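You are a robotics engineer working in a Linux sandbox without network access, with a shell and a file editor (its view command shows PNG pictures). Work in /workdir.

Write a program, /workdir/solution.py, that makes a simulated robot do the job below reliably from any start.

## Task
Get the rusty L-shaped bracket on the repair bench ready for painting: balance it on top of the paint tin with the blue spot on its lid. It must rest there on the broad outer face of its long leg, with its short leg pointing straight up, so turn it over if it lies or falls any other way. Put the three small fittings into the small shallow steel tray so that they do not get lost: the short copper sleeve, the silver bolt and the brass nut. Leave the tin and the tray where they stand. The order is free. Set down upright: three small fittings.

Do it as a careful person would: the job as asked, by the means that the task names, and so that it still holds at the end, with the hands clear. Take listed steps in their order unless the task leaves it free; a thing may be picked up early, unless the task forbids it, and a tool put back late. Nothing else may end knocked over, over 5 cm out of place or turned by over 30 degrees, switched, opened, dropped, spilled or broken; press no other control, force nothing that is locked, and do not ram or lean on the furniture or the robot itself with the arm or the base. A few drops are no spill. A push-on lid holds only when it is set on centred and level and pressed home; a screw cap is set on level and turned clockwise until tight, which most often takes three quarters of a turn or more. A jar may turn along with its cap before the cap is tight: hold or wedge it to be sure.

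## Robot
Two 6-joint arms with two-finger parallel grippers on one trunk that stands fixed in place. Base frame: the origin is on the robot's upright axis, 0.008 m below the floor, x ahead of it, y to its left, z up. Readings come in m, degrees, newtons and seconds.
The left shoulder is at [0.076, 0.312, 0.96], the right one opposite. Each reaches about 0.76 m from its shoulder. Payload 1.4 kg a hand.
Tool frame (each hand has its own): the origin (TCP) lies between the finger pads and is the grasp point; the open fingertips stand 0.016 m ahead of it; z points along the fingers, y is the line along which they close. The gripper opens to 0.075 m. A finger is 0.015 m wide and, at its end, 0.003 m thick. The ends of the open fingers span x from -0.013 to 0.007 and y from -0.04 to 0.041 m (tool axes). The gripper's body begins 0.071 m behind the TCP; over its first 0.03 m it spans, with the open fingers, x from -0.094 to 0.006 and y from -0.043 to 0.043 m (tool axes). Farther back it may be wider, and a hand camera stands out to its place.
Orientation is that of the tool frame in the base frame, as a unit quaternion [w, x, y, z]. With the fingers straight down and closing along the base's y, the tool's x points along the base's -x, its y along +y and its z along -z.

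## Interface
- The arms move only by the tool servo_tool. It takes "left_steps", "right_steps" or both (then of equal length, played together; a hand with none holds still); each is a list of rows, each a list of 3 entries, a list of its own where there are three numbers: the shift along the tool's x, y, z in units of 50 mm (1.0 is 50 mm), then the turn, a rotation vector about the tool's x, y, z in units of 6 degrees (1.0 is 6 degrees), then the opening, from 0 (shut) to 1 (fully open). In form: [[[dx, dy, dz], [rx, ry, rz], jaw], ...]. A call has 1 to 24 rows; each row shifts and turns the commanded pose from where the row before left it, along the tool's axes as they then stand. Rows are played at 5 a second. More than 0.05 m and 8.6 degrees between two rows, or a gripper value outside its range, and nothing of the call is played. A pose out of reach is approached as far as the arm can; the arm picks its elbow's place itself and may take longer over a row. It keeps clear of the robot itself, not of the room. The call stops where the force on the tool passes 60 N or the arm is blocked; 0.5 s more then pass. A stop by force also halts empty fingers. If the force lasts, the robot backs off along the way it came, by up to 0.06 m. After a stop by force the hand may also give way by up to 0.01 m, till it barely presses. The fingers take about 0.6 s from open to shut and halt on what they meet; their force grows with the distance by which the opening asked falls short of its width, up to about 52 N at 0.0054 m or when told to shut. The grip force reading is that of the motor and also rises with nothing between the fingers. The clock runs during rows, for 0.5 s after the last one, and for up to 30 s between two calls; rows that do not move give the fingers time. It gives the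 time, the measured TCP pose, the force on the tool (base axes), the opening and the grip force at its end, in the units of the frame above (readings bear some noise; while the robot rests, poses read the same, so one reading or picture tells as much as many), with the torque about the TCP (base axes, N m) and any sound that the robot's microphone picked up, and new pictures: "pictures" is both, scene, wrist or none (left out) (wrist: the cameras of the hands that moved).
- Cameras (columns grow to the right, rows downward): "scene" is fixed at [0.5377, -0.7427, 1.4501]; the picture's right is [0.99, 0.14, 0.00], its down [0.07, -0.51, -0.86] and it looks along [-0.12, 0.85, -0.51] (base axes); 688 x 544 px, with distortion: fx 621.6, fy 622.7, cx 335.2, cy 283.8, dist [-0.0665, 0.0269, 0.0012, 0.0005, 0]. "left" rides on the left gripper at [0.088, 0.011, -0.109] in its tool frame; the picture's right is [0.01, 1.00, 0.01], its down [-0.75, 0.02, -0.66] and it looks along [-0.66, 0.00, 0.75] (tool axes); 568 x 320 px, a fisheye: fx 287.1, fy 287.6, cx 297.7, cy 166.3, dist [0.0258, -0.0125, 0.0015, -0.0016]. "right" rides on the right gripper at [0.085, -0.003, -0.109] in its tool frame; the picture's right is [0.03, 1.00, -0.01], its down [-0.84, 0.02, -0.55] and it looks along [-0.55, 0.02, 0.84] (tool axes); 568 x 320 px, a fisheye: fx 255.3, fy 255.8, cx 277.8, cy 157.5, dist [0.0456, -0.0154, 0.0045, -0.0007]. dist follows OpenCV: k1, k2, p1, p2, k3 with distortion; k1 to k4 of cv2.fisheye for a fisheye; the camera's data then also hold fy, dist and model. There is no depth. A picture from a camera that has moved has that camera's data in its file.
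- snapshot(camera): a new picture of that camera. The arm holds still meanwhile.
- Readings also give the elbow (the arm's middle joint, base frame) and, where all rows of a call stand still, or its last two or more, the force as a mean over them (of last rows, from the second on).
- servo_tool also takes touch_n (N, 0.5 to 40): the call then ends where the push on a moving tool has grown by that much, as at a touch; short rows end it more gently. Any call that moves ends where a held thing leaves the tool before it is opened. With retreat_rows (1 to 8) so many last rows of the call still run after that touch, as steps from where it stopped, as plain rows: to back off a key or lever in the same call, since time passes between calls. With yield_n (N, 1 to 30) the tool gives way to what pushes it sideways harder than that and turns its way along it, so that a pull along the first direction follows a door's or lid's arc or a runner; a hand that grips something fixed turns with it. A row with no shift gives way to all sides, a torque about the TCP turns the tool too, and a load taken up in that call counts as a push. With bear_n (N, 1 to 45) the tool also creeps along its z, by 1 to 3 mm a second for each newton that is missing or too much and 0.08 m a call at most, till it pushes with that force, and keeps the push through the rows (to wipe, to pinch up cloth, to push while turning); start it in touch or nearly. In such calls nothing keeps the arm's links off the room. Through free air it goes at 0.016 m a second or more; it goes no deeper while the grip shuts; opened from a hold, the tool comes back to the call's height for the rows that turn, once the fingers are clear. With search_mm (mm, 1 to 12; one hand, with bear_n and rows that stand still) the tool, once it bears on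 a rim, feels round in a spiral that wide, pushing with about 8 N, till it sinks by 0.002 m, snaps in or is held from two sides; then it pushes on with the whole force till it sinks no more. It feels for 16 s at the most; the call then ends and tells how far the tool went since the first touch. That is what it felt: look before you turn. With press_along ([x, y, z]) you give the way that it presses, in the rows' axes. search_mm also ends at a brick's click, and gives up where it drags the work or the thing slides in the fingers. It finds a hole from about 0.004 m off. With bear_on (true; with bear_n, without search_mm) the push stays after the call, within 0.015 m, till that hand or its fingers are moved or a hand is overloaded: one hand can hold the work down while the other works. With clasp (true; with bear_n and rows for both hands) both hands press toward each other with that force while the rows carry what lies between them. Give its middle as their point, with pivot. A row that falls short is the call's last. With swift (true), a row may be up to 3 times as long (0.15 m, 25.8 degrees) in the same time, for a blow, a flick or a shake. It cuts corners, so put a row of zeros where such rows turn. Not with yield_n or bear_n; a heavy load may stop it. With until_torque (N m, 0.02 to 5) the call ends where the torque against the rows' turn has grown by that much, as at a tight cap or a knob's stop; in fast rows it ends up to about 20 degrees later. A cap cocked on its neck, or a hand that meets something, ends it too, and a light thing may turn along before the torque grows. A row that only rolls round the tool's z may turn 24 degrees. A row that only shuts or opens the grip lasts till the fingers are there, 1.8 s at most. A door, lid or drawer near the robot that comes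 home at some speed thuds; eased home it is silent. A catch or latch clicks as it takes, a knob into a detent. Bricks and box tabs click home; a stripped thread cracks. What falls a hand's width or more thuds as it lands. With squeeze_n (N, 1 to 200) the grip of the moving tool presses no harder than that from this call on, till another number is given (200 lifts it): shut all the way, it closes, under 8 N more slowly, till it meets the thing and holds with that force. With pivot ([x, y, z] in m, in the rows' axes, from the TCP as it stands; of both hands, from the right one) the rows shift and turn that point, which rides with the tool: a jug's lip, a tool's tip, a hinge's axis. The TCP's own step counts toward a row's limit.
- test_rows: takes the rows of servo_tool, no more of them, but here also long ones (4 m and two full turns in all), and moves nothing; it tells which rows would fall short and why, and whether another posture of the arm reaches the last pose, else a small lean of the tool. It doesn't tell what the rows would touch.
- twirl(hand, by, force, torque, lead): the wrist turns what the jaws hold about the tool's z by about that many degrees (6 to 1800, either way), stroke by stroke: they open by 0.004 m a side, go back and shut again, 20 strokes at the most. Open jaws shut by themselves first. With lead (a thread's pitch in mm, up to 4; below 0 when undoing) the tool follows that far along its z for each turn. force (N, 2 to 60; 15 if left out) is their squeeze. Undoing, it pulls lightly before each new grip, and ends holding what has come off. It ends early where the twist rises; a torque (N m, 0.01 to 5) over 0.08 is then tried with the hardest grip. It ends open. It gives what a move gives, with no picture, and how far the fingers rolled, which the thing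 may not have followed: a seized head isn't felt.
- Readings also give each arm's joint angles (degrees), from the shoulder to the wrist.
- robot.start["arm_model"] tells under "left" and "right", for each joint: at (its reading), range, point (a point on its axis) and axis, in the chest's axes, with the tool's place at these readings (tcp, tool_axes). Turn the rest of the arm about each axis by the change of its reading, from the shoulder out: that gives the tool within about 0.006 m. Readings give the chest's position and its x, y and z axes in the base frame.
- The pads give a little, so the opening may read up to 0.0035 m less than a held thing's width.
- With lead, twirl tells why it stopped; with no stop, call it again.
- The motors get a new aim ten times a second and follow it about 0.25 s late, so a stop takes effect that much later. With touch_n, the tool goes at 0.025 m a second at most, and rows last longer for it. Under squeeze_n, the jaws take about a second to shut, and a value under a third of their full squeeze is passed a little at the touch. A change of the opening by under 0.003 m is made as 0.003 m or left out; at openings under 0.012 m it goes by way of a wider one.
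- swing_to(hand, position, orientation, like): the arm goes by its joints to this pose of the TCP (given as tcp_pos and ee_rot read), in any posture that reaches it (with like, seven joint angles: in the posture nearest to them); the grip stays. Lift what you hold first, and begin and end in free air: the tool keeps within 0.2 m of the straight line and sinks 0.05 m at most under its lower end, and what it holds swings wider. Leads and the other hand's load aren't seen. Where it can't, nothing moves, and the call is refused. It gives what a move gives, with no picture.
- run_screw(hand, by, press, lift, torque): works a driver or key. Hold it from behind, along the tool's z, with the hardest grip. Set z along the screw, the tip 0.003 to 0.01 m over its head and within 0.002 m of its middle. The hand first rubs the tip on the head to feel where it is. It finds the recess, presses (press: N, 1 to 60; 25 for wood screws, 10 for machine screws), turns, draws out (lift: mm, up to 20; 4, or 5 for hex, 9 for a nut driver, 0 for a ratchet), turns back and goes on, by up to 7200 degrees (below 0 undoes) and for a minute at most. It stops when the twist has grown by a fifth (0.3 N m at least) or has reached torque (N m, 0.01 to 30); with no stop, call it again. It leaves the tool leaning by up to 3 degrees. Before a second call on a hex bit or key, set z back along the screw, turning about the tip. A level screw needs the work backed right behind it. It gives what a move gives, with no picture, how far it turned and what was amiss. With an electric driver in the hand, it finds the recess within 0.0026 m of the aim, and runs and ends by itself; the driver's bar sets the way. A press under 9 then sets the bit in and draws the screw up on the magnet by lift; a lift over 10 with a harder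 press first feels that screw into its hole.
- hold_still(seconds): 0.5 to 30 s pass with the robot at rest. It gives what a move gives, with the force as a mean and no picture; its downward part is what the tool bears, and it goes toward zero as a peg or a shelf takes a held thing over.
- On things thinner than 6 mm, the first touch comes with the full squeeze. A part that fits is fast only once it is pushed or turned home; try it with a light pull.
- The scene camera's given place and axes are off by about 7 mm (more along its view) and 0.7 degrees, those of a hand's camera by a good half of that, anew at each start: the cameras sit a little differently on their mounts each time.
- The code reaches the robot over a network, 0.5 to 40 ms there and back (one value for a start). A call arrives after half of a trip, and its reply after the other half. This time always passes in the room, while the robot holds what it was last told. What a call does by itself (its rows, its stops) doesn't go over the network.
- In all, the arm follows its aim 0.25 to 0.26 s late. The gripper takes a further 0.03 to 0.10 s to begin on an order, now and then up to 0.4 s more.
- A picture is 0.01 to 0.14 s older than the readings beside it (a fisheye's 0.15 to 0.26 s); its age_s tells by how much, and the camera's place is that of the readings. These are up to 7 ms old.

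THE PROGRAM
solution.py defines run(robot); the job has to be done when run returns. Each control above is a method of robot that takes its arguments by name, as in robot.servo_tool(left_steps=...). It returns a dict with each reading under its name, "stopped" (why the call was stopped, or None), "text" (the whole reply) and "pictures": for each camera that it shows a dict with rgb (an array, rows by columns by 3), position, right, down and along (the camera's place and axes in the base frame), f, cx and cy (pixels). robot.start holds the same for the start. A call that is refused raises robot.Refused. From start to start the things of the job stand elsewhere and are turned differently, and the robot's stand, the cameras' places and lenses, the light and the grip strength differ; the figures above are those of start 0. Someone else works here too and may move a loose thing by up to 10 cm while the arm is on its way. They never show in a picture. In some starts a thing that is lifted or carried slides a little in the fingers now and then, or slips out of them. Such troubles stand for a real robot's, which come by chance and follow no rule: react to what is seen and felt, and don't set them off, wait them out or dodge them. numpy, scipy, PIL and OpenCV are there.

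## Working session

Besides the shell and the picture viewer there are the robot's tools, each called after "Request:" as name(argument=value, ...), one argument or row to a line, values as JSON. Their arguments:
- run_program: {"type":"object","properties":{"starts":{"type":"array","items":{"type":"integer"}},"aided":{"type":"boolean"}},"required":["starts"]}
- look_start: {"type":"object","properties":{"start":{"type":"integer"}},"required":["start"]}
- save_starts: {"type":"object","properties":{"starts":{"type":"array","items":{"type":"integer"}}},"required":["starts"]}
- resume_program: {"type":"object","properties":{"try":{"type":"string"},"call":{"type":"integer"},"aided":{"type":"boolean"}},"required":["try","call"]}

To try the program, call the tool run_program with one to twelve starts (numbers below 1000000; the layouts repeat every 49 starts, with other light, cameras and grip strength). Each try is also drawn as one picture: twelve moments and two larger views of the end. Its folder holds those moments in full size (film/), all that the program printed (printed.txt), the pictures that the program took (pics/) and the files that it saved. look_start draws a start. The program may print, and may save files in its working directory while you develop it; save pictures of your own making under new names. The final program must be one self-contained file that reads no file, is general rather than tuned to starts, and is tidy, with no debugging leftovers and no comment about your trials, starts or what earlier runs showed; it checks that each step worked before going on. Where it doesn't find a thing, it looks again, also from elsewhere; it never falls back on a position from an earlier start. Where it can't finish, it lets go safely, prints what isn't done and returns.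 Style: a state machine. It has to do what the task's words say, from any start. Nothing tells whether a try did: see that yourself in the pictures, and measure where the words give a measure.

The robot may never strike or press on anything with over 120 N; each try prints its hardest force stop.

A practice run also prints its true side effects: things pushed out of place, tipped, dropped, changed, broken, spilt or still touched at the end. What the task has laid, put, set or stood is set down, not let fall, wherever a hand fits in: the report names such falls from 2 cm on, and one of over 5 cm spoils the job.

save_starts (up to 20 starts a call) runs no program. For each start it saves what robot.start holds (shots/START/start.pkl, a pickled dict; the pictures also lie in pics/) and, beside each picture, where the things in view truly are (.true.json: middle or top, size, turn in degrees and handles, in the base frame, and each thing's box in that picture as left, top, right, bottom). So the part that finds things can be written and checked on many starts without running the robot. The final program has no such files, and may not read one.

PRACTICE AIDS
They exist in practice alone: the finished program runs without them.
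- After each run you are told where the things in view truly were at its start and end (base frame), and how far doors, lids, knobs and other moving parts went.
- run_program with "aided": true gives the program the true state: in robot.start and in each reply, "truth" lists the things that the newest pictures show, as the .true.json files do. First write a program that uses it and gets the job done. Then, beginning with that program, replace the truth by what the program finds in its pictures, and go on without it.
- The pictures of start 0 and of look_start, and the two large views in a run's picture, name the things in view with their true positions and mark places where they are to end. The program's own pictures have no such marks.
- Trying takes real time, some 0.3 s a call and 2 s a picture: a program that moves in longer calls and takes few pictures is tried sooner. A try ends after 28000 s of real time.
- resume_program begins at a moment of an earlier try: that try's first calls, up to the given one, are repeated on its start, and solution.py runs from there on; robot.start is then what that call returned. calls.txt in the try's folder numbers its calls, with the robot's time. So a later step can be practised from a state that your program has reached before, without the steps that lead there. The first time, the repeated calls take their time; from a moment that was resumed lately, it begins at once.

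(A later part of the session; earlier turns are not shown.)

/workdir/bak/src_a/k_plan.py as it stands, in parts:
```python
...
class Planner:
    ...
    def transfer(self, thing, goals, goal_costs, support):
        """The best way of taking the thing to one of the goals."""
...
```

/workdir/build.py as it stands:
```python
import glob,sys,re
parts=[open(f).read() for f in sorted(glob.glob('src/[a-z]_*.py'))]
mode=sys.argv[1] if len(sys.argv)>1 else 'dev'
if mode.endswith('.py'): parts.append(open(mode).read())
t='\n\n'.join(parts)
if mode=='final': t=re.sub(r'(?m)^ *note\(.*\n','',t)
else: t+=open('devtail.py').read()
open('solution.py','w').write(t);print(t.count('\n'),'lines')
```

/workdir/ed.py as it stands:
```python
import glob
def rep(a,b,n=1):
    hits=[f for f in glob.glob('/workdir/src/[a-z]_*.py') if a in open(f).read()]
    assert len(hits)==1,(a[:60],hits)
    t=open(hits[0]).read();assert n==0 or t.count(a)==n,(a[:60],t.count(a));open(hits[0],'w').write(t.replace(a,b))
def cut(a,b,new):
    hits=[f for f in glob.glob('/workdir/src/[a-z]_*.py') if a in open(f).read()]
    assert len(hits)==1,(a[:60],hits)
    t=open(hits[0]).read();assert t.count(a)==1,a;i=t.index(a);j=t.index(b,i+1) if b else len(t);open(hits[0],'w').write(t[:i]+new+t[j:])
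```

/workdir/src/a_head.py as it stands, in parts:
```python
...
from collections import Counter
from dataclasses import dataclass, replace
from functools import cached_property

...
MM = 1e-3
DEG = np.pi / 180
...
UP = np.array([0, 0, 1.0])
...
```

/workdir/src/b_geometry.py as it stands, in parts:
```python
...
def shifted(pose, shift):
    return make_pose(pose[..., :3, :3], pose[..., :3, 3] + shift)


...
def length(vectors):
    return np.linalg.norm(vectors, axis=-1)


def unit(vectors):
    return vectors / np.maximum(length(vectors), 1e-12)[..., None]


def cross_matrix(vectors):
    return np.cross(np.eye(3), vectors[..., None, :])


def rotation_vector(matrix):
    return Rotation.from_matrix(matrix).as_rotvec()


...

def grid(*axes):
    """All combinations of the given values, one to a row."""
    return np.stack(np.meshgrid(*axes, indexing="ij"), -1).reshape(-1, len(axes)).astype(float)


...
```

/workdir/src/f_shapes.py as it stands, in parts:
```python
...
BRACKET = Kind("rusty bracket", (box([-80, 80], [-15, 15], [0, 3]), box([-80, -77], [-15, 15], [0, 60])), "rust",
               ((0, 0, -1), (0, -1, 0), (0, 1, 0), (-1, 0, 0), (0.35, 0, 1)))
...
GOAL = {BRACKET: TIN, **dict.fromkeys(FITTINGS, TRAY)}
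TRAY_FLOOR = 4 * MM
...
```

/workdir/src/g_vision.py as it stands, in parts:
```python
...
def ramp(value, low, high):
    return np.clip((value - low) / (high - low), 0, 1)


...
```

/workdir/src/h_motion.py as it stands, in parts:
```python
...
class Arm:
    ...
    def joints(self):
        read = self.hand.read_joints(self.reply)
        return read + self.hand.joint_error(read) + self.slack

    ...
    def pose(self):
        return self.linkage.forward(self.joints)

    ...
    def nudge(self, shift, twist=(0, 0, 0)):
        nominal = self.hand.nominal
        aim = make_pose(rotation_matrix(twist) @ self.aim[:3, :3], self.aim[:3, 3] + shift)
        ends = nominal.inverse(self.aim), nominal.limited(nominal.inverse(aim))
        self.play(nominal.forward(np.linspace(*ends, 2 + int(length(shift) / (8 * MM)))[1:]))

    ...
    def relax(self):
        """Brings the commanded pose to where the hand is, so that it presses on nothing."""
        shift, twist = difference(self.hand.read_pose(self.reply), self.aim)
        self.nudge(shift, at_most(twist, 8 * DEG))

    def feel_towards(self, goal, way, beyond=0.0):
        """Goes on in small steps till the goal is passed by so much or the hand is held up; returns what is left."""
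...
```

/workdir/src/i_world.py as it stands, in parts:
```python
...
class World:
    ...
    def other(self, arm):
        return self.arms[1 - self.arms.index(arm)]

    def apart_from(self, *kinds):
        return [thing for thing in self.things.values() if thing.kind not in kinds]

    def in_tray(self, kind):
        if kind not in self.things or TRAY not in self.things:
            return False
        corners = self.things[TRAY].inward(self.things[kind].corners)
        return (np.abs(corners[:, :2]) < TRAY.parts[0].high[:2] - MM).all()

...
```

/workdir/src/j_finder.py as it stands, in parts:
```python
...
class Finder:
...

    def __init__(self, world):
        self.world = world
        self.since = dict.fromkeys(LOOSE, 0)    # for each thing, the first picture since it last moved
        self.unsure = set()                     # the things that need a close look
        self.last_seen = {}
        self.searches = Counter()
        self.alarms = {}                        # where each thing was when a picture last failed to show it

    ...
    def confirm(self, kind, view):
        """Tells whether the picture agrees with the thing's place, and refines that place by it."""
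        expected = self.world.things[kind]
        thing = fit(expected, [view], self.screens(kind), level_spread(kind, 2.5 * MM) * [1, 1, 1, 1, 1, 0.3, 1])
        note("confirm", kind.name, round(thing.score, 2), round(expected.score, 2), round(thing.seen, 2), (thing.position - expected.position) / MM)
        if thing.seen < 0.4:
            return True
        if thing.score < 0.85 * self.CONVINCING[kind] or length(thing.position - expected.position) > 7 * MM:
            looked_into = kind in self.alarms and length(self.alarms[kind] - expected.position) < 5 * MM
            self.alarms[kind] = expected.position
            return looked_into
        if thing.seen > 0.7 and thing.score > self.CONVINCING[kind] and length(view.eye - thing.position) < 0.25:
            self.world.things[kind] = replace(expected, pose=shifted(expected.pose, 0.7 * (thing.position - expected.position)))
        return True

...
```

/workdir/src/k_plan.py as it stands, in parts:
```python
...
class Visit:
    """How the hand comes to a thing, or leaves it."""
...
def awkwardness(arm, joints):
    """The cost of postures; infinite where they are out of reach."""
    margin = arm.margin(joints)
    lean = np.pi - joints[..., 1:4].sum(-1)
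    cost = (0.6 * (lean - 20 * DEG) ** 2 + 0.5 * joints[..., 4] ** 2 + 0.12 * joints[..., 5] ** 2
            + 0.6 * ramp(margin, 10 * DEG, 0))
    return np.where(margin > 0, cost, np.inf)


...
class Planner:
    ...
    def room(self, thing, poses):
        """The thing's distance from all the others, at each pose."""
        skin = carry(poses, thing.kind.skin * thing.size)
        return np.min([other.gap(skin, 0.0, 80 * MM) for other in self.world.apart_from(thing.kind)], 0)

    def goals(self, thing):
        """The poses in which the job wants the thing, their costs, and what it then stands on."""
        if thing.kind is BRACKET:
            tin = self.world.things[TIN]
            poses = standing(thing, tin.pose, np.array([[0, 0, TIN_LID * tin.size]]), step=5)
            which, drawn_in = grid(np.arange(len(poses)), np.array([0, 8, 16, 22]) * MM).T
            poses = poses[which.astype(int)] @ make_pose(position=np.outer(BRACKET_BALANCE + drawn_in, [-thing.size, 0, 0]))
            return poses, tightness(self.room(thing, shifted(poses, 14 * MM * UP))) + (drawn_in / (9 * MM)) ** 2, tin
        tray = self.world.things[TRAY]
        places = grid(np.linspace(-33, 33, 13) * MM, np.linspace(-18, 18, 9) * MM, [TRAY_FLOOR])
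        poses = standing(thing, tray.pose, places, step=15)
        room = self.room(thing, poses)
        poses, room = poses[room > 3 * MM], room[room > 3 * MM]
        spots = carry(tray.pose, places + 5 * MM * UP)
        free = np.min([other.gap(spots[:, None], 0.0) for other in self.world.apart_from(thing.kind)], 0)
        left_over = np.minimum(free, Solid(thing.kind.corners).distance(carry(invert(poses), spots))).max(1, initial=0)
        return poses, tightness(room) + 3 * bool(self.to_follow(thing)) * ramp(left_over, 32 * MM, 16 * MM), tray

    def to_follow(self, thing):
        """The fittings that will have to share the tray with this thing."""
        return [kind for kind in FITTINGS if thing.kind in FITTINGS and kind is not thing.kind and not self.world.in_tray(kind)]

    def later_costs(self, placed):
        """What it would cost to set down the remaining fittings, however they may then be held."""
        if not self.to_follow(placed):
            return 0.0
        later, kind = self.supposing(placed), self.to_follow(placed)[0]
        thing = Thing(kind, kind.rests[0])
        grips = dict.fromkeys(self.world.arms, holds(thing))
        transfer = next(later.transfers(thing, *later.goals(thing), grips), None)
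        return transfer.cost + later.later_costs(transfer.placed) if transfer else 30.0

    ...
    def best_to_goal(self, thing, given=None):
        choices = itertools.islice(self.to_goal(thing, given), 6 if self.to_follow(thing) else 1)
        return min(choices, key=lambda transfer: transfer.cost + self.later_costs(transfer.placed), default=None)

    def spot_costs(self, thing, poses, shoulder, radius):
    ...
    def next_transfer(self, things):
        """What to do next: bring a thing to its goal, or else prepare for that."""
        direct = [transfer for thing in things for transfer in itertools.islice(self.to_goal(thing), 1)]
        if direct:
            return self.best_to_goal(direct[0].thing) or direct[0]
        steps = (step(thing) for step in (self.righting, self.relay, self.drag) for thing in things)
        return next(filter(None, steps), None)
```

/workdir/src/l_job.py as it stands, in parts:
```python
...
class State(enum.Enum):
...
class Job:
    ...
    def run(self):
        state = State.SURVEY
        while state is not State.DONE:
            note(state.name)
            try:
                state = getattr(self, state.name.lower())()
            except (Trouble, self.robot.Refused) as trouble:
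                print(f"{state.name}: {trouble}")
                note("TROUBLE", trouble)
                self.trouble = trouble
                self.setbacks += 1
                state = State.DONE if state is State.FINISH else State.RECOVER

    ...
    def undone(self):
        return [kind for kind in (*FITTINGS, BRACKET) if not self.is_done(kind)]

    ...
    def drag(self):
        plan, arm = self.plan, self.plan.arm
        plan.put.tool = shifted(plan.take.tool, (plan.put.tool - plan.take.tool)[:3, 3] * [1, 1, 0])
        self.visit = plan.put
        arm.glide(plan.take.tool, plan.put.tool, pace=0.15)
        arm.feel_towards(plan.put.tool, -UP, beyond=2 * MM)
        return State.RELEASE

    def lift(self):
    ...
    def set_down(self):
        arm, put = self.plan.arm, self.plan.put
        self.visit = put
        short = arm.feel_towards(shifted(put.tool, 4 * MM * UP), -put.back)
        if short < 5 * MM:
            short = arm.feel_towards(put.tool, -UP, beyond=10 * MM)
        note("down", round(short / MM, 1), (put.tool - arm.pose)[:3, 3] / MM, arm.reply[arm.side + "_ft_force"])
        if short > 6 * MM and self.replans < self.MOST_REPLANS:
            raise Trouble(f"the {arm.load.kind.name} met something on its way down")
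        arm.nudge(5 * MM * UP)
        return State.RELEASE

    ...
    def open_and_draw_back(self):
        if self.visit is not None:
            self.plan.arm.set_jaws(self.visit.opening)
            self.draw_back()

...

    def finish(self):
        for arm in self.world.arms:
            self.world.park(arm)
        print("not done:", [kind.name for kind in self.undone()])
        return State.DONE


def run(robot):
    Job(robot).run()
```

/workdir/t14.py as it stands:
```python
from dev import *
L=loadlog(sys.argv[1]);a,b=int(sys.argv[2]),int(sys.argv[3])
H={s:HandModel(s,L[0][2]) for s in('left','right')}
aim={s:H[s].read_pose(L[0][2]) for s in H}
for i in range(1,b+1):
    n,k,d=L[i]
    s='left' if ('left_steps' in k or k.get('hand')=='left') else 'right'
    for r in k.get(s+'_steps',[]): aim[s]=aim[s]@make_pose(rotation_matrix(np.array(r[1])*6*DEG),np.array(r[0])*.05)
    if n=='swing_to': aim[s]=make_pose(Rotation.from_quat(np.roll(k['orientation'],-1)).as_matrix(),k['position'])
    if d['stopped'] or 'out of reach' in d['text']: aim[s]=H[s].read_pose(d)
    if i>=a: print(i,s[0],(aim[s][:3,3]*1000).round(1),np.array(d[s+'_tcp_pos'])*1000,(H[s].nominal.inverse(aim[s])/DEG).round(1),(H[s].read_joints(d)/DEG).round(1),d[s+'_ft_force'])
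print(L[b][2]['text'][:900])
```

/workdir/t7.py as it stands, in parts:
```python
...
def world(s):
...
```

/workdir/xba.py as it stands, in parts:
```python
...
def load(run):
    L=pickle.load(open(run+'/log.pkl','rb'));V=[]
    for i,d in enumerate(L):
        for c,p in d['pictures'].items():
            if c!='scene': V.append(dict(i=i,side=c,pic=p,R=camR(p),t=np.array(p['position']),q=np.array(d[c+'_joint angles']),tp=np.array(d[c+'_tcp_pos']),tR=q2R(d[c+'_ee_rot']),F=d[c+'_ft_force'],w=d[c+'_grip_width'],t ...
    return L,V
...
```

```bash
cd /workdir && cat src/g_vision.py
```

```text
# ------------------------------------------------------------------------------------------ vision

def ramp(value, low, high):
    return np.clip((value - low) / (high - low), 0, 1)


def paints(rgb):
    """How clearly each pixel shows one of the strong paints: orange or red, green, and blue."""
    red, green, blue = np.moveaxis(np.log(rgb.astype(np.float32) + 12), -1, 0)
    return np.stack([ramp(red - green, 0.45, 0.65), ramp(green - np.maximum(red, blue - 0.15), 0.12, 0.35),
                     ramp(blue - red, 0.3, 0.6)], -1)


def locate_machines(views, height):
    """Finds the bench's frame by the shaker's orange front and the machines' coloured buttons."""
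    def spot(centre, radius):
        return np.r_[ring(radius, 10), ring(radius / 2, 5)][:, ::-1] + centre

    front = np.r_[grid([6], np.linspace(-52, 194, 12), [6, 80]), grid([6], [-52, -25, 25, 170, 194], [25, 45, 65])]
    marks = [(front, 0, 2), (spot([0, 0, 50], 13), 1, 2), (spot([9, -330, 40], 13), 1, 1),
             (spot([18, 370, 158], 6), 0, 1), (spot([-190, -832, 45], 6), 0, 1)]
    maps = [paints(view.rgb) * view.hand.open_view(view.opening)[..., None] for view in views]

    def frames(places):
        return make_pose(turn(Z, places[:, 2]), np.c_[places[:, :2], np.full(len(places), height)])

    def support(places):
        seen = [sum(sample(painted, view.project(carry(frames(places), points * MM)))[..., paint].mean(1)
                    for view, painted in zip(views, maps)) for points, paint, _ in marks]
        return sum(weight * np.log(0.3 + amount) for amount, (_, _, weight) in zip(seen, marks)), np.array(seen)

    guesses = []
    for view, painted in zip(views, maps):
        _, _, stats, middles = cv2.connectedComponentsWithStats((painted[..., 1] > 0.5).astype(np.uint8))
        framed = sample(cv2.blur(painted[..., 0], (31, 31)), middles) > 0.25
        for button in view.on_level(middles[1:][(framed & (stats[:, 4] > 15))[1:]], height + 0.05):
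            guesses.append(grid(button[:1], button[1:2], np.arange(-120, 120, 2) * DEG))
    if not guesses:
        return None
    guesses = np.concatenate(guesses)
    best = guesses[support(guesses)[0].argmax()]
    for step in (8, 5, 3, 2, 1, 0.5):
        guesses = best + grid(*[np.arange(-3, 4)] * 3) * [MM, MM, 0.2 * DEG] * step
        total, seen = support(guesses)
        best, seen = guesses[total.argmax()], seen[:, total.argmax()]
    convincing = min(seen[:2]) > 1 and seen[2:].sum() > 0.7
    return Thing(MACHINES, frames(best[None])[0]) if convincing else None


def likeness(finish, tints):
    """How well colours, reckoned from the bench's, suit a finish: 0 to 1."""
    red, yellow, light = np.moveaxis(tints, -1, 0)
    if finish == "steel":
        return ramp(-yellow, 0.03, 0.14) * ramp(red + yellow, -1.3, -0.9) * ramp(light, -0.45, -0.2)
    if finish == "brass":
        return ramp(np.maximum(yellow, red), 0.05, 0.2) * (0.5 + 0.5 * ramp(yellow - red, -0.15, 0.03))
    if finish == "copper":
        return ramp(red, 0.08, 0.28)
    if finish == "rust":
        return ramp(red, 0.06, 0.2) * (0.5 + 0.5 * ramp(red - yellow, -0.05, 0.08))
    if finish == "blue":
        return ramp(-red - yellow, 0.8, 1.2)
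    if finish == "cards":
        return ramp(np.maximum(-1.7 * red, -yellow), 0.6, 0.9)
    return np.ones_like(red)


def outline(thing, part, view):
    """Points round a part's outline in the thing's frame, their outward directions, and the pixels each stands for."""
    eye = thing.inward(view.eye)
    ahead = unit(part.corners.mean(0) - eye)
    sight = part.corners - eye
    flat = sight @ np.linalg.svd(ahead[None])[2][1:].T / np.maximum(sight @ ahead, 5 * MM)[:, None]
    start = cv2.convexHull(flat.astype(np.float32), returnPoints=False)[:, 0]
    end = np.roll(start, -1)
    arc = np.r_[0, np.cumsum(length(unit(sight[end]) - unit(sight[start])))] / Calibration.PIXEL
    count = int(np.clip(arc[-1] / 2.5, 16, 70))
    edge, along = np.divmod(np.interp((np.arange(count) + 0.5) / count * arc[-1], arc, np.arange(len(arc))), 1)
    start, end = start[edge.astype(int)], end[edge.astype(int)]
    points = part.corners[start] + along[:, None] * (part.corners[end] - part.corners[start])
    normals = unit(np.cross(sight[start], sight[end]))
    normals *= -np.sign(normals @ ahead)[:, None]
    own = np.full(count, part not in thing.kind.mouths or ahead @ unit(part.corners.mean(0)) < -0.25)
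    for other in thing.kind.parts:
        if other is not part and part in thing.kind.parts:
            own &= ~other.hides(eye, eye + 3 * (points + normals * MM - eye))
    return points[own], normals[own], arc[-1] / count


def edge_match(finish, deep, inner, outer, far, before, after):
    """How well colours sampled across an outline, and two along it, show the edge of something with this finish."""
    across, along, inside, outside = (np.einsum("...i,...i", change, change)
                                      for change in (inner - outer, before - after, deep - inner, outer - far))
    edge = (across - along) / (across + along + 0.2 * (inside + outside) + 0.06 ** 2)
    suits = ramp((outer - inner)[..., 2], 0, 0.05) if finish == "dark" else likeness(finish, (deep + inner) / 2)
    return edge * (0.45 + 0.55 * suits)


def outline_match(thing, poses, sizes, views, screens, blur=0.0):
    """How well the pictures show the outline at poses near the thing's (0 to 1), and the most of it in one view."""
    total, pixels, most = np.zeros(len(poses)), 0.0, 0.0
    for view in views:
        in_view = in_all = 0.0
        for part, finish in thing.kind.looks:
            points, normals, weight = outline(thing, part, view)
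            placed = thing.outward(points)
            visible = sample(view.clear, view.project(placed)) > 0
            in_all += weight * len(points)
            for screen in screens if visible.any() else ():
                visible &= ~screen.hides(view.eye, placed)
            if not visible.any():
                continue
            step = np.maximum(1.5 * Calibration.PIXEL * length(placed - view.eye), blur)[:, None] * normals
            aside = np.cross(step, unit(points - thing.inward(view.eye)))
            probes = np.concatenate([(points + offset)[visible] for offset in (-2.2 * step, -step, step, 2.2 * step, aside, -aside)])
            probes = (probes * sizes[:, None, None]) @ poses[:, :3, :3].transpose(0, 2, 1) + poses[:, None, :3, 3]
            match = edge_match(finish, *np.split(sample(view.tints, view.project(probes)), 6, axis=1))
            total += weight * match.sum(1)
            in_view += weight * visible.sum()
        pixels += in_view
        most = max(most, in_view / in_all)
    return total / (pixels + 10), most


def nearest_views(thing, views, count):
    views = [view for view in views if sample(view.clear, view.project(thing.outward(thing.kind.skin))).mean() > 0.15]
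    return sorted(views, key=lambda view: length(view.eye - thing.position))[:count]


def fit(thing, views, screens, spread, axes=np.eye(3)):
    """Moves the thing to where its outline suits the pictures best.

    The spread tells how far it may be off: along three axes, about them, and in size."""
    random = np.random.default_rng(0)
    middle = thing.kind.corners.mean(0, keepdims=True)
    views = nearest_views(thing, views, 6)
    for scale, keep in [(1, 1), (0.6, 2), (0.4, 4), (0.25, 6), (0.15, 8), (0.1, 8), (0.06, 8)]:
        def moved(changes):
            centre = thing.outward(middle)[0]
            motion = make_pose(rotation_matrix(changes[..., 3:6] @ axes.T), centre + changes[..., :3] @ axes.T)
            return motion @ shifted(thing.pose, -centre), np.clip(thing.size + changes[..., 6], 0.85, 1.15)

        trials = np.r_[np.zeros((1, 7)), random.normal(size=(140, 7))] * spread * scale
        match, _ = outline_match(thing, *moved(trials), views, screens, blur=0.4 * scale * max(spread[:3]))
        pose, size = moved(trials[np.argsort(-match)[:keep]].mean(0))
        thing = replace(thing, pose=pose, size=float(size))
    return judged(thing, views, screens)


def judged(thing, views, screens):
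    match, seen = outline_match(thing, thing.pose[None], np.array([thing.size]), views, screens)
    return replace(thing, score=match[0], seen=seen)


def level_spread(kind, shift, height=0.0, size=0.0):
    """The spread for the fit of a thing that rests on a level top."""
    return np.array([shift, shift, height, 0, 0, min(shift / kind.radius, 0.4), size])


def evidence(finish, views, screens, points):
    """How well the pictures agree that each point has this finish. Pixels that show known things don't count."""
    total, weights = np.zeros(points.shape[:-1]), np.full(points.shape[:-1], 1.5)
    for view in views:
        free = view.clear.copy()
        for screen in screens:
            for part in screen.kind.parts:
                corners = screen.outward(part.corners)
                edges = np.linspace(corners[:, None], corners[None], 5 if len(corners) < 10 else 2).reshape(-1, 3)
                edges = edges[(edges - view.eye) @ view.pose[:3, Z] > 0]
                if len(edges) > 2 and length(part.high - part.low) < 1:
                    cv2.fillConvexPoly(free, cv2.convexHull(view.project(edges).astype(np.int32)), 0)
        free = cv2.erode(free, np.ones((5, 5), np.uint8)).astype(np.float32)
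        votes = sample(np.dstack([likeness(finish, view.tints) * free, free]), view.project(points))
        nearness = 1 / length(points - view.eye)
        total += votes[..., 0] * nearness
        weights += votes[..., 1] * nearness
    return total / weights


def locate_cards(views, screens, points):
    """Finds the card stand, which is only in the way, by its blue, green and purple cards."""
    votes = evidence("cards", views, screens, points + 65 * MM * UP) ** 2
    around = votes * (length(points[:, None] - points) < 0.07)
    best = around[around.sum(1).argmax()]
    return Thing(CARDS, make_pose(position=np.average(points, 0, best))) if best.sum() > 0.05 else None


def telltale_points(kind):
    """Points in the thing at which its colour is expected."""
    if kind.hollow:
        return np.concatenate([np.linspace([*wall.low[:2], wall.high[Z]], wall.high, 12) for wall in kind.hollow])
    random = np.random.default_rng(0)
    return np.concatenate([(random.choice(part.corners, (30, 3)) * random.dirichlet([0.5] * 3, 30)[..., None]).sum(1)
                           for part, finish in kind.looks if finish == kind.finish])


def colour_merits(kind, rest, views, screens, frame, xs, ys, yaws):
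    """How well the colours suit the thing at each turn and each place of a grid in the frame."""
    cell = xs[1] - xs[0]
    border = int(kind.radius / cell) + 1
    wide = [values[0] + cell * np.arange(-border, len(values) + border) for values in (xs, ys)]
    points = carry(kind.rests[rest], telltale_points(kind))
    levels = np.linspace(points[:, Z].min(), points[:, Z].max(), 2 * int(np.ptp(points[:, Z]) / (18 * MM)) + 3)[1::2]
    volume = evidence(kind.finish, views, [] if kind is TIN else screens, carry(frame, grid(*wide, levels)))
    volume = volume.reshape(len(wide[X]), len(wide[Y]), -1).transpose(2, 0, 1).astype(np.float32, order="C")
    around = int(max(30 * MM, kind.radius) / cell)
    volume -= 0.7 * ndimage.uniform_filter(volume, (1, around, around))
    windows = np.lib.stride_tricks.sliding_window_view(volume, (len(xs), len(ys)), (1, 2))
    level = np.abs(points[:, Z, None] - levels).argmin(1)
    offsets = (carry(make_pose(turn(Z, yaws)), points) / cell).round().astype(int) + border
    return np.array([sum(windows[k, i, j] for k, (i, j, _) in zip(level, cells)) for cells in offsets]) / len(points)


def edge_merits(kind, rest, views, screens, frame, xs, ys, yaws):
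    """The same by the outline. That is slower, but works on a top that mirrors all colours."""
    shifts = grid(xs, ys, [0]) @ frame[:3, :3].T
    things = [Thing(kind, frame @ make_pose(turn(Z, yaw)) @ kind.rests[rest]) for yaw in yaws]
    middles = [replace(thing, pose=shifted(thing.pose, shifts.mean(0))) for thing in things]
    views = nearest_views(middles[0], views, 3)
    merits = [outline_match(middle, shifted(thing.pose, shifts), np.ones(len(shifts)), views, [], xs[1] - xs[0])[0]
              * fits_among(thing, shifted(thing.pose, shifts), screens) for thing, middle in zip(things, middles)]
    return np.reshape(merits, (len(yaws), len(xs), len(ys)))


def fits_among(thing, poses, others):
    """Whether there is room for the thing at each pose."""
    skin = carry(poses, thing.kind.skin * thing.size)
    return np.all([other.gap(skin, 0.0, MM) > (-12 if other.kind is MACHINES else -2) * MM for other in others], 0)


def search(kind, views, screens, merits, frame, low, high):
    """The likely poses of a thing that rests on the frame's level, between two corners in that frame."""
    cell = max(2.5 * MM, kind.radius / 25)
    span = int(kind.radius / 2 / cell)
    xs, ys = (np.arange(low[k], high[k] + 1.5 * cell, cell) for k in (X, Y))
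    for rest in range(len(kind.rests)):
        repeat = kind.repeat if rest == 0 else 2 * np.pi
        yaws = np.arange(0, max(repeat, DEG), 2 * cell / kind.radius)
        merit = merits(kind, rest, views, screens, frame, xs, ys, yaws)
        for rank in range(4 if rest == 0 else 2):
            k, i, j = np.unravel_index(merit.argmax(), merit.shape)
            if merit[k, i, j] < 0.06:
                break
            alike = (np.cos(yaws - yaws[k]) > 0.7) | (repeat <= np.pi)
            merit[alike, max(i - span, 0):i + span + 1, max(j - span, 0):j + span + 1] = -1
            for yaw in yaws[k] + np.array([0, np.pi] if rank == 0 and kind.repeat > np.pi else [0]):
                guess = Thing(kind, frame @ make_pose(turn(Z, yaw), [xs[i], ys[j], 0]) @ kind.rests[rest])
                yield fit(guess, views, screens, level_spread(kind, 1.5 * cell, size=0.04))
```

```bash
cd /workdir && cat src/a_head.py && cat > /tmp/e.py <<'E'
from ed import *
rep('''def cross_matrix(vectors):''','''def at_most(vector, limit):
    return unit(vector) * min(length(vector), limit)


def cross_matrix(vectors):''')
rep('''def grid(*axes):''','''def difference(goal, pose):
    """The shift and the rotation vector that lead from a pose to the goal."""
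    return (goal - pose)[:3, 3], rotation_vector(goal[:3, :3] @ pose[:3, :3].T)


def grid(*axes):''')
rep('''            + 0.6 * ramp(margin, 10 * DEG, 0))''','''            + 0.8 * ramp(margin, 12 * DEG, 0) + 2 * ramp(joints[..., 2], 60 * DEG, 20 * DEG) ** 2)''')
rep('''        places = grid(np.linspace(-33, 33, 13) * MM, np.linspace(-18, 18, 9) * MM, [TRAY_FLOOR])
''','''        places = grid(np.linspace(-36, 36, 15), np.linspace(-19, 19, 9), [0]) * MM * tray.size + TRAY_FLOOR * UP
''')
rep('''poses[room > 3 * MM], room[room > 3 * MM]''','''poses[room > MM], room[room > MM]''')
rep('''if transfer else 30.0''','''if transfer else self.NO_ROOM''')
rep('''    def __init__(self, world):
        self.world = world

    def supposing''','''    NO_ROOM = 40.0

    def __init__(self, world):
        self.world = world

    def supposing''')
rep('''transfer.cost + self.later_costs(transfer.placed), default=None)
''','''transfer.cost + 2 * self.later_costs(transfer.placed), default=None)

    def make_room(self, thing):
        """Shifts a fitting within the tray if it leaves no room for this one."""
        inside = [other for other in self.world.apart_from(thing.kind) if thing.kind in self.to_follow(other) and self.world.in_tray(other.kind)]
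        if not inside or self.later_costs(inside[0]) < self.NO_ROOM:
            return None
        shifts = filter(None, map(self.best_to_goal, inside))
        return next((transfer for transfer in shifts if self.later_costs(transfer.placed) < self.NO_ROOM), None)
''')
rep('''(self.righting, self.relay, self.drag)''','''(self.righting, self.make_room, self.relay, self.drag)''')
rep('''length(thing.position - expected.position) > 7 * MM:''','''length(thing.position - expected.position) > 6 * MM + 0.07 * kind.radius:''')
rep('''        short = arm.feel_towards(shifted(put.tool, 4 * MM * UP), -put.back)
        if short < 5 * MM:
            short = arm.feel_towards(put.tool, -UP, beyond=10 * MM)
''','''        short = arm.feel_towards(shifted(put.tool, 6 * MM * UP), -put.back) + 6 * MM
        if short < 7 * MM:
            short = arm.feel_towards(put.tool, -UP, beyond=10 * MM)
''')
rep('''        if short > 6 * MM and self.replans''','''        if short > 7 * MM and self.replans''')
rep('''        arm.nudge(5 * MM * UP)
''','''        arm.relax()
''')
rep('''        arm.feel_towards(plan.put.tool, -UP, beyond=2 * MM)
        return State.RELEASE''','''        arm.feel_towards(plan.put.tool, -UP, beyond=2 * MM)
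        arm.relax()
        return State.RELEASE''')
cut('''    def finish(self):''','''def run(robot)''','''    def let_go(self):
        """Lowers what is still held till it rests on something, and opens the hand."""
        arm = self.plan and self.plan.arm
        if arm and arm.load is not None:
            foot = replace(arm.load, pose=arm.pose @ arm.load.pose).foot
            with suppress(Trouble):
                arm.feel_towards(shifted(arm.pose, (self.world.height - foot) * UP), -UP, beyond=5 * MM)
            arm.relax()
            arm.load, self.visit = None, Visit(arm.pose, UP, self.plan.width + 16 * MM)
        self.open_and_draw_back()

    def finish(self):
        """Takes the hands clear and tells what is not done."""
        for step in [self.let_go] + [partial(self.world.park, arm) for arm in self.world.arms]:
            with suppress(Trouble, self.robot.Refused):
                step()
        for kind in self.undone():
            print(f"Not done: the {kind.name} does not rest upright {'on' if kind is BRACKET else 'in'} the {GOAL[kind].name}.")
        if not self.undone():
            print("Done: the bracket rests on the tin and the fittings are in the tray.")
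        return State.DONE


''')
rep('''                state = State.DONE if state is State.FINISH else State.RECOVER''','''                state = State.RECOVER''')
rep('''from functools import cached_property''','''from functools import cached_property, partial''')
rep('''from dataclasses import''','''from contextlib import suppress
from dataclasses import''')
E
PYTHONPATH=. python /tmp/e.py; python build.py dev
cat > show.py <<'E'
#!/usr/bin/env python
"""compact digest of runs: show.py 014 [verbose-level]"""
import sys,glob,re
lv=int(sys.argv[2]) if len(sys.argv)>2 else 0
for f in sorted(glob.glob(f'/workdir/runs/{sys.argv[1]}*/notes.txt')):
    print('==',f.split('/')[-2])
    out=[]
    for l in open(f):
        l=l.strip();w=l.split(' ',1)[1] if ' ' in l else l
        if re.fullmatch('[A-Z_]+',w): continue
        k=w.split()[0]
        if lv<2 and k=='confirm': continue
        if lv<1 and k in('inspect','find','in','arrived','shut'): continue
        l=re.sub(r'array\(|\)|\(|copper |brass |silver |rusty |paint |steel ','',l);l=re.sub(r'\s+',' ',l).replace('[ ','[').replace(' ]',']').replace(' ,',',').replace('.,',',').replace('.]',']').replace(', ',',')
        l=re.sub(r'(?<![\d.])([1-9]\d*\.\d)\d+',r'\1',l)
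        out.append(l[:170])
    print('\n'.join(out))
E
```

```text
"""Puts three small fittings into a steel tray and balances an L-shaped bracket on a paint tin.

The hand cameras survey the bench. Their pictures also correct the arms' pose readings. Each thing is
found by fitting its shape to the pictures, and is measured again from close by before it is taken.
A state machine (class Job) moves the things one by one and checks every step.

Lengths are in metres and angles in radians. Poses are 4 x 4 matrices in the robot's base frame.
"""
import copy
import enum
import itertools
from collections import Counter
from dataclasses import dataclass, replace
from functools import cached_property

import cv2
import numpy as np
from scipy import ndimage, sparse
from scipy.sparse.csgraph import connected_components
from scipy.spatial import ConvexHull
from scipy.spatial.transform import Rotation

MM = 1e-3
DEG = np.pi / 180
X, Y, Z = range(3)
UP = np.array([0, 0, 1.0])
FULL_OPENING = 75 * MM
2052 lines
```

Request:
run_program(
  starts=[1,2,3,4],
  aided=true,
)

```text
start 1: the program ran to its end; ended at 632 s after 318 calls; force stops 0; side effects: none; picture: runs/014_start1/film.png
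truly, at the start (base frame, m): rusty bracket middle [0.441, -0.149, 0.923], turned -72.0 degrees; bedroom paint tin middle [0.481, 0.05, 0.954], turned -82.0 degrees; large bolt middle [0.481, 0.437, 0.899], turned 141.0 degrees; drip tray top [0.489, 0.237, 0.897], turned -5.0 degrees; large brass nut middle [0.622, 0.189, 0.898], turned 101.0 degrees; large coupling middle [0.58, 0.436, 0.905], turned 161.0 degrees; drip tray middle [0.489, 0.237, 0.9], turned -5.0 degrees; expired card middle [0.59, 0.562, 0.946], turned -146.0 degrees; card stand middle [0.568, 0.595, 0.908], turned -146.0 degrees; expired card middle [0.573, 0.588, 0.946], turned -146.0 degrees; expired card middle [0.559, 0.608, 0.946], turned -146.0 degrees; wire wheel middle [0.623, -0.497, 1.043], turned to 0.0 degrees (shut 0.0, open 360.0); expired card middle [0.545, 0.628, 0.946], turned -146.0 degrees; wire wheel switch middle [0.539, -0.644, 0.938], turned to -0.0 degrees (shut 0.0, open 50.0); paint shaker start button middle [0.713, 0.19, 0.943], slid to -0.0 (shut 0.0, open 0.004)
truly, at the end (base frame, m): rusty bracket middle [0.482, 0.057, 1.045], turned 64.0 degrees; bedroom paint tin middle [0.481, 0.05, 0.954], turned -82.0 degrees; large bolt middle [0.456, 0.24, 0.903], turned 83.0 degrees; drip tray top [0.485, 0.237, 0.897], turned -5.0 degrees; large brass nut middle [0.486, 0.247, 0.902], turned 98.0 degrees; large coupling middle [0.522, 0.233, 0.909], turned 134.0 degrees; wire wheel middle [0.623, -0.497, 1.043], turned to 0.0 degrees (shut 0.0, open 360.0); wire wheel switch middle [0.539, -0.644, 0.938], turned to -0.0 degrees (shut 0.0, open 50.0); expired card middle [0.559, 0.608, 0.946], turned -146.0 degrees; expired card middle [0.573, 0.588, 0.946],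 turned -146.0 degrees; drip tray middle [0.485, 0.237, 0.9], turned -5.0 degrees; expired card middle [0.59, 0.562, 0.946], turned -146.0 degrees; card stand middle [0.568, 0.595, 0.908], turned -146.0 degrees
truly, parts that move: wire wheel turns from 0 (shut) to 360 (open) degrees: 0 at the start, 0 to 0 on the way, 0 at the end; wire wheel switch turns from 0 (shut) to 50 (open) degrees: -0 at the start, -0 to -0 on the way, -0 at the end; paint shaker start button slides from 0 (shut) to 4 (open) mm: -0 at the start, -0 to -0 on the way, -0 at the end; paint shaker door turns from 0 (shut) to 110 (open) degrees: 0 at the start, 0 to 0 on the way, 0 at the end; shredder switch turns from 0 (shut) to 50 (open) degrees: 0 at the start, 0 to 0 on the way, 0 at the end; ultrasonic cleaner start button slides from 0 (shut) to 4 (open) mm: -0 at the start, -0 to -0 on the way, -0 at the end; paint shaker clamp slides from 0 (shut) to 36 (open) mm: 0 at the start, 0 to 0 on the way, 0 at the end; paint shaker cradle turns from -12 (shut) to 12 (open) degrees: 0 at the start, 0 to 0 on the way, 0 at the end
SET_DOWN: the rusty bracket met something on its way down
SET_DOWN: the rusty bracket met something on its way down
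SET_DOWN: the rusty bracket met something on its way down
SET_DOWN: the rusty bracket met something on its way down
LIFT: the right arm stopped: stopped in row 6 (right hand): the held thing left the tool; the commanded pose is now the measured one
CARRY: the rusty bracket is not in the fingers
SET_DOWN: the rusty bracket met something on its way down
Not done: the rusty bracket does not rest upright on the paint tin.

start 2: the program ran to its end; ended at 604 s after 301 calls; force stops 0; side effects: brass nut tipped; picture: runs/014_start2/film.png
truly, at the start (base frame, m): rusty bracket middle [0.471, -0.401, 0.923], turned -121.0 degrees; bedroom paint tin middle [0.535, -0.232, 0.954], turned -87.0 degrees; large bolt middle [0.394, 0.097, 0.899], turned -119.0 degrees; drip tray top [0.365, -0.096, 0.897], turned 135.0 degrees; large brass nut middle [0.475, -0.116, 0.898], turned -15.0 degrees; large coupling middle [0.506, 0.017, 0.906], turned -137.0 degrees; wire wheel middle [0.533, -0.544, 1.043], turned to 0.0 degrees (shut 0.0, open 360.0); wire wheel switch middle [0.438, -0.684, 0.938], turned to -0.0 degrees (shut 0.0, open 50.0); expired card middle [0.518, 0.596, 0.946], turned -82.0 degrees; paint shaker door middle [0.679, 0.208, 1.098], turned to 0.0 degrees (shut 0.0, open 110.0); expired card middle [0.543, 0.6, 0.946], turned -82.0 degrees; expired card middle [0.567, 0.603, 0.946], turned -82.0 degrees; drip tray middle [0.365, -0.096, 0.9], turned 135.0 degrees; card stand middle [0.558, 0.602, 0.908], turned -82.0 degrees; paint shaker start button middle [0.677, 0.134, 0.943], slid to -0.0 (shut 0.0, open 0.004); expired card middle [0.597, 0.607, 0.946], turned -82.0 degrees
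truly, at the end (base frame, m): rusty bracket middle [0.471, -0.401, 0.923], turned -121.0 degrees; bedroom paint tin middle [0.535, -0.232, 0.954], turned -87.0 degrees; large bolt middle [0.369, -0.122, 0.903], turned -79.0 degrees; drip tray top [0.366, -0.096, 0.897], turned 135.0 degrees; large brass nut middle [0.329, -0.084, 0.902], turned 148.0 degrees; large coupling middle [0.506, 0.017, 0.906], turned -137.0 degrees; wire wheel middle [0.533, -0.544, 1.043], turned to 0.0 degrees (shut 0.0, open 360.0); expired card middle [0.518, 0.596, 0.946], turned -82.0 degrees; wire wheel switch middle [0.438, -0.684, 0.938], turned to -0.0 degrees (shut 0.0, open 50.0); expired card middle [0.543, 0.6, 0.946], turned -82.0 degrees; expired card middle [0.567, 0.603, 0.946], turned -82.0 degrees; card stand middle [0.558, 0.602, 0.908], turned -82.0 degrees; expired card middle [0.597, 0.607, 0.946], turned -82.0 degrees; drip tray middle [0.366, -0.096, 0.9], turned 135.0 degrees
truly, parts that move: wire wheel turns from 0 (shut) to 360 (open) degrees: 0 at the start, 0 to 0 on the way, 0 at the end; wire wheel switch turns from 0 (shut) to 50 (open) degrees: -0 at the start, -0 to -0 on the way, -0 at the end; paint shaker door turns from 0 (shut) to 110 (open) degrees: 0 at the start, 0 to 0 on the way, 0 at the end; paint shaker start button slides from 0 (shut) to 4 (open) mm: -0 at the start, -0 to -0 on the way, -0 at the end; shredder switch turns from 0 (shut) to 50 (open) degrees: 0 at the start, 0 to 0 on the way, 0 at the end; ultrasonic cleaner start button slides from 0 (shut) to 4 (open) mm: -0 at the start, -0 to -0 on the way, -0 at the end; paint shaker clamp slides from 0 (shut) to 36 (open) mm: 0 at the start, 0 to 0 on the way, 0 at the end; paint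 shaker cradle turns from -12 (shut) to 12 (open) degrees: 0 at the start, 0 to 0 on the way, 0 at the end
SET_DOWN: the brass nut met something on its way down
SET_DOWN: the brass nut met something on its way down
SET_DOWN: the brass nut met something on its way down
SET_DOWN: the brass nut met something on its way down
SET_DOWN: the brass nut met something on its way down
SET_DOWN: the brass nut met something on its way down
SET_DOWN: the brass nut met something on its way down
Not done: the brass nut does not rest upright in the steel tray.
Not done: the copper sleeve does not rest upright in the steel tray.
Not done: the rusty bracket does not rest upright on the paint tin.

start 3: the program ran to its end; ended at 670 s after 359 calls; force stops 0; side effects: none; picture: runs/014_start3/film.png
truly, at the start (base frame, m): rusty bracket middle [0.399, -0.3, 0.927], turned -132.0 degrees; bedroom paint tin middle [0.387, -0.123, 0.958], turned -149.0 degrees; large bolt middle [0.509, 0.173, 0.903], turned -161.0 degrees; drip tray top [0.383, 0.047, 0.901], turned -115.0 degrees; large brass nut middle [0.496, 0.327, 0.902], turned 53.0 degrees; large coupling middle [0.575, 0.175, 0.909], turned 138.0 degrees; drip tray middle [0.383, 0.047, 0.904], turned -115.0 degrees; wire wheel middle [0.543, -0.556, 1.047], turned to 0.0 degrees (shut 0.0, open 360.0); expired card middle [0.506, 0.554, 0.95], turned -130.0 degrees; expired card middle [0.525, 0.538, 0.95], turned -130.0 degrees; wire wheel switch middle [0.45, -0.697, 0.942], turned to -0.0 degrees (shut 0.0, open 50.0); expired card middle [0.544, 0.523, 0.95], turned -130.0 degrees; expired card middle [0.568, 0.503, 0.95], turned -130.0 degrees; card stand middle [0.537, 0.528, 0.912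], turned -130.0 degrees; paint shaker door middle [0.677, 0.199, 1.102], turned to 0.0 degrees (shut 0.0, open 110.0); paint shaker start button middle [0.676, 0.124, 0.947], slid to -0.0 (shut 0.0, open 0.004)
truly, at the end (base frame, m): rusty bracket middle [0.396, -0.124, 1.049], turned -48.0 degrees; bedroom paint tin middle [0.387, -0.123, 0.958], turned -149.0 degrees; large bolt middle [0.388, 0.061, 0.907], turned 155.0 degrees; drip tray top [0.384, 0.047, 0.901], turned -115.0 degrees; large brass nut middle [0.391, 0.024, 0.905], turned 19.0 degrees; large coupling middle [0.367, 0.036, 0.913], turned 126.0 degrees; wire wheel middle [0.543, -0.556, 1.047], turned to 0.0 degrees (shut 0.0, open 360.0); expired card middle [0.506, 0.554, 0.95], turned -130.0 degrees; expired card middle [0.525, 0.538, 0.95], turned -130.0 degrees; expired card middle [0.544, 0.523, 0.95], turned -130.0 degrees; expired card middle [0.568, 0.503, 0.95], turned -130.0 degrees; card stand middle [0.537, 0.528, 0.912], turned -130.0 degrees; wire wheel switch middle [0.45, -0.697, 0.942], turned to -0.0 degrees (shut 0.0, open 50.0); shredder switch middle [0.713, 0.494, 1.055], turned to 0.0 degrees (shut 0.0, open 50.0); paint shaker door middle [0.677, 0.199, 1.102], turned to 0.0 degrees (shut 0.0, open 110.0)
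truly, parts that move: wire wheel turns from 0 (shut) to 360 (open) degrees: 0 at the start, 0 to 0 on the way, 0 at the end; wire wheel switch turns from 0 (shut) to 50 (open) degrees: -0 at the start, -0 to -0 on the way, -0 at the end; paint shaker door turns from 0 (shut) to 110 (open) degrees: 0 at the start, 0 to 0 on the way, 0 at the end; paint shaker start button slides from 0 (shut) to 4 (open) mm: -0 at the start, -0 to -0 on the way, -0 at the end; shredder switch turns from 0 (shut) to 50 (open) degrees: 0 at the start, 0 to 0 on the way, 0 at the end; ultrasonic cleaner start button slides from 0 (shut) to 4 (open) mm: -0 at the start, -0 to -0 on the way, -0 at the end; paint shaker clamp slides from 0 (shut) to 36 (open) mm: 0 at the start, 0 to 0 on the way, 0 at the end; spare bolts drawer slides from 0 (shut) to 112 (open) mm: 0 at the start, 0 to 0 on the way, 0 at the end
SET_DOWN: the rusty bracket met something on its way down
SET_DOWN: the rusty bracket met something on its way down
SET_DOWN: the rusty bracket met something on its way down
SET_DOWN: the rusty bracket met something on its way down
Done: the bracket rests on the tin and the fittings are in the tray.

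start 4: the program ran to its end; ended at 621 s after 359 calls; force stops 0; side effects: none; picture: runs/014_start4/film.png
truly, at the start (base frame, m): rusty bracket middle [0.413, -0.239, 0.929], turned 75.0 degrees; bedroom paint tin middle [0.587, -0.197, 0.96], turned -32.0 degrees; large bolt middle [0.589, -0.075, 0.905], turned -169.0 degrees; drip tray top [0.416, -0.078, 0.902], turned 33.0 degrees; large brass nut middle [0.387, 0.226, 0.903], turned 102.0 degrees; large coupling middle [0.671, 0.101, 0.91], turned 176.0 degrees; expired card middle [0.514, 0.354, 0.952], turned -108.0 degrees; expired card middle [0.537, 0.346, 0.952], turned -108.0 degrees; expired card middle [0.561, 0.339, 0.952], turned -108.0 degrees; card stand middle [0.552, 0.341, 0.914], turned -108.0 degrees; expired card middle [0.59, 0.329, 0.952], turned -108.0 degrees; drip tray middle [0.416, -0.078, 0.905], turned 33.0 degrees; shredder switch middle [0.717, 0.27, 1.057], turned to 0.0 degrees (shut 0.0, open 50.0); wire wheel middle [0.531, -0.777, 1.049], turned to 0.0 degrees (shut 0.0, open 360.0); ultrasonic cleaner start button middle [0.665, -0.429, 0.939], slid to -0.0 (shut 0.0, open 0.004)
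truly, at the end (base frame, m): rusty bracket middle [0.582, -0.188, 1.051], turned 90.0 degrees; bedroom paint tin middle [0.587, -0.197, 0.96], turned -32.0 degrees; large bolt middle [0.44, -0.063, 0.908], turned 140.0 degrees; drip tray top [0.416, -0.078, 0.902], turned 33.0 degrees; large brass nut middle [0.427, -0.091, 0.907], turned 65.0 degrees; large coupling middle [0.404, -0.094, 0.914], turned -138.0 degrees; expired card middle [0.514, 0.354, 0.952], turned -108.0 degrees; expired card middle [0.537, 0.346, 0.952], turned -108.0 degrees; expired card middle [0.561, 0.339, 0.952], turned -108.0 degrees; card stand middle [0.552, 0.341, 0.914], turned -108.0 degrees; expired card middle [0.59, 0.329, 0.952], turned -108.0 degrees; lid middle [0.506, 0.762, 1.003], turned -93.0 degrees; wire wheel middle [0.531, -0.777, 1.049], turned to 0.0 degrees (shut 0.0, open 360.0); ultrasonic cleaner start button middle [0.665, -0.429, 0.939], slid to -0.0 (shut 0.0, open 0.004); empty jar middle [0.506, 0.762, 0.943], turned -93.0 degrees
truly, parts that move: shredder switch turns from 0 (shut) to 50 (open) degrees: 0 at the start, 0 to 0 on the way, 0 at the end; wire wheel turns from 0 (shut) to 360 (open) degrees: 0 at the start, 0 to 0 on the way, 0 at the end; ultrasonic cleaner start button slides from 0 (shut) to 4 (open) mm: -0 at the start, -0 to -0 on the way, -0 at the end; paint shaker door turns from 0 (shut) to 110 (open) degrees: 0 at the start, 0 to 0 on the way, 0 at the end; paint shaker start button slides from 0 (shut) to 4 (open) mm: -0 at the start, -0 to -0 on the way, -0 at the end; sunflower seed drawer slides from 0 (shut) to 120 (open) mm: 0 at the start, 0 to 0 on the way, 0 at the end; paint shaker clamp slides from 0 (shut) to 36 (open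) mm: 0 at the start, 0 to 0 on the way, 0 at the end; paint shaker cradle turns from -12 (shut) to 12 (open) degrees: 0 at the start, 0 to 0 on the way, 0 at the end
SET_DOWN: the rusty bracket met something on its way down
SET_DOWN: the rusty bracket met something on its way down
SET_DOWN: the rusty bracket met something on its way down
SET_DOWN: the rusty bracket met something on its way down
SET_DOWN: the rusty bracket met something on its way down
SET_DOWN: the rusty bracket met something on its way down
SET_DOWN: the rusty bracket met something on its way down
Not done: the rusty bracket does not rest upright on the paint tin.
```

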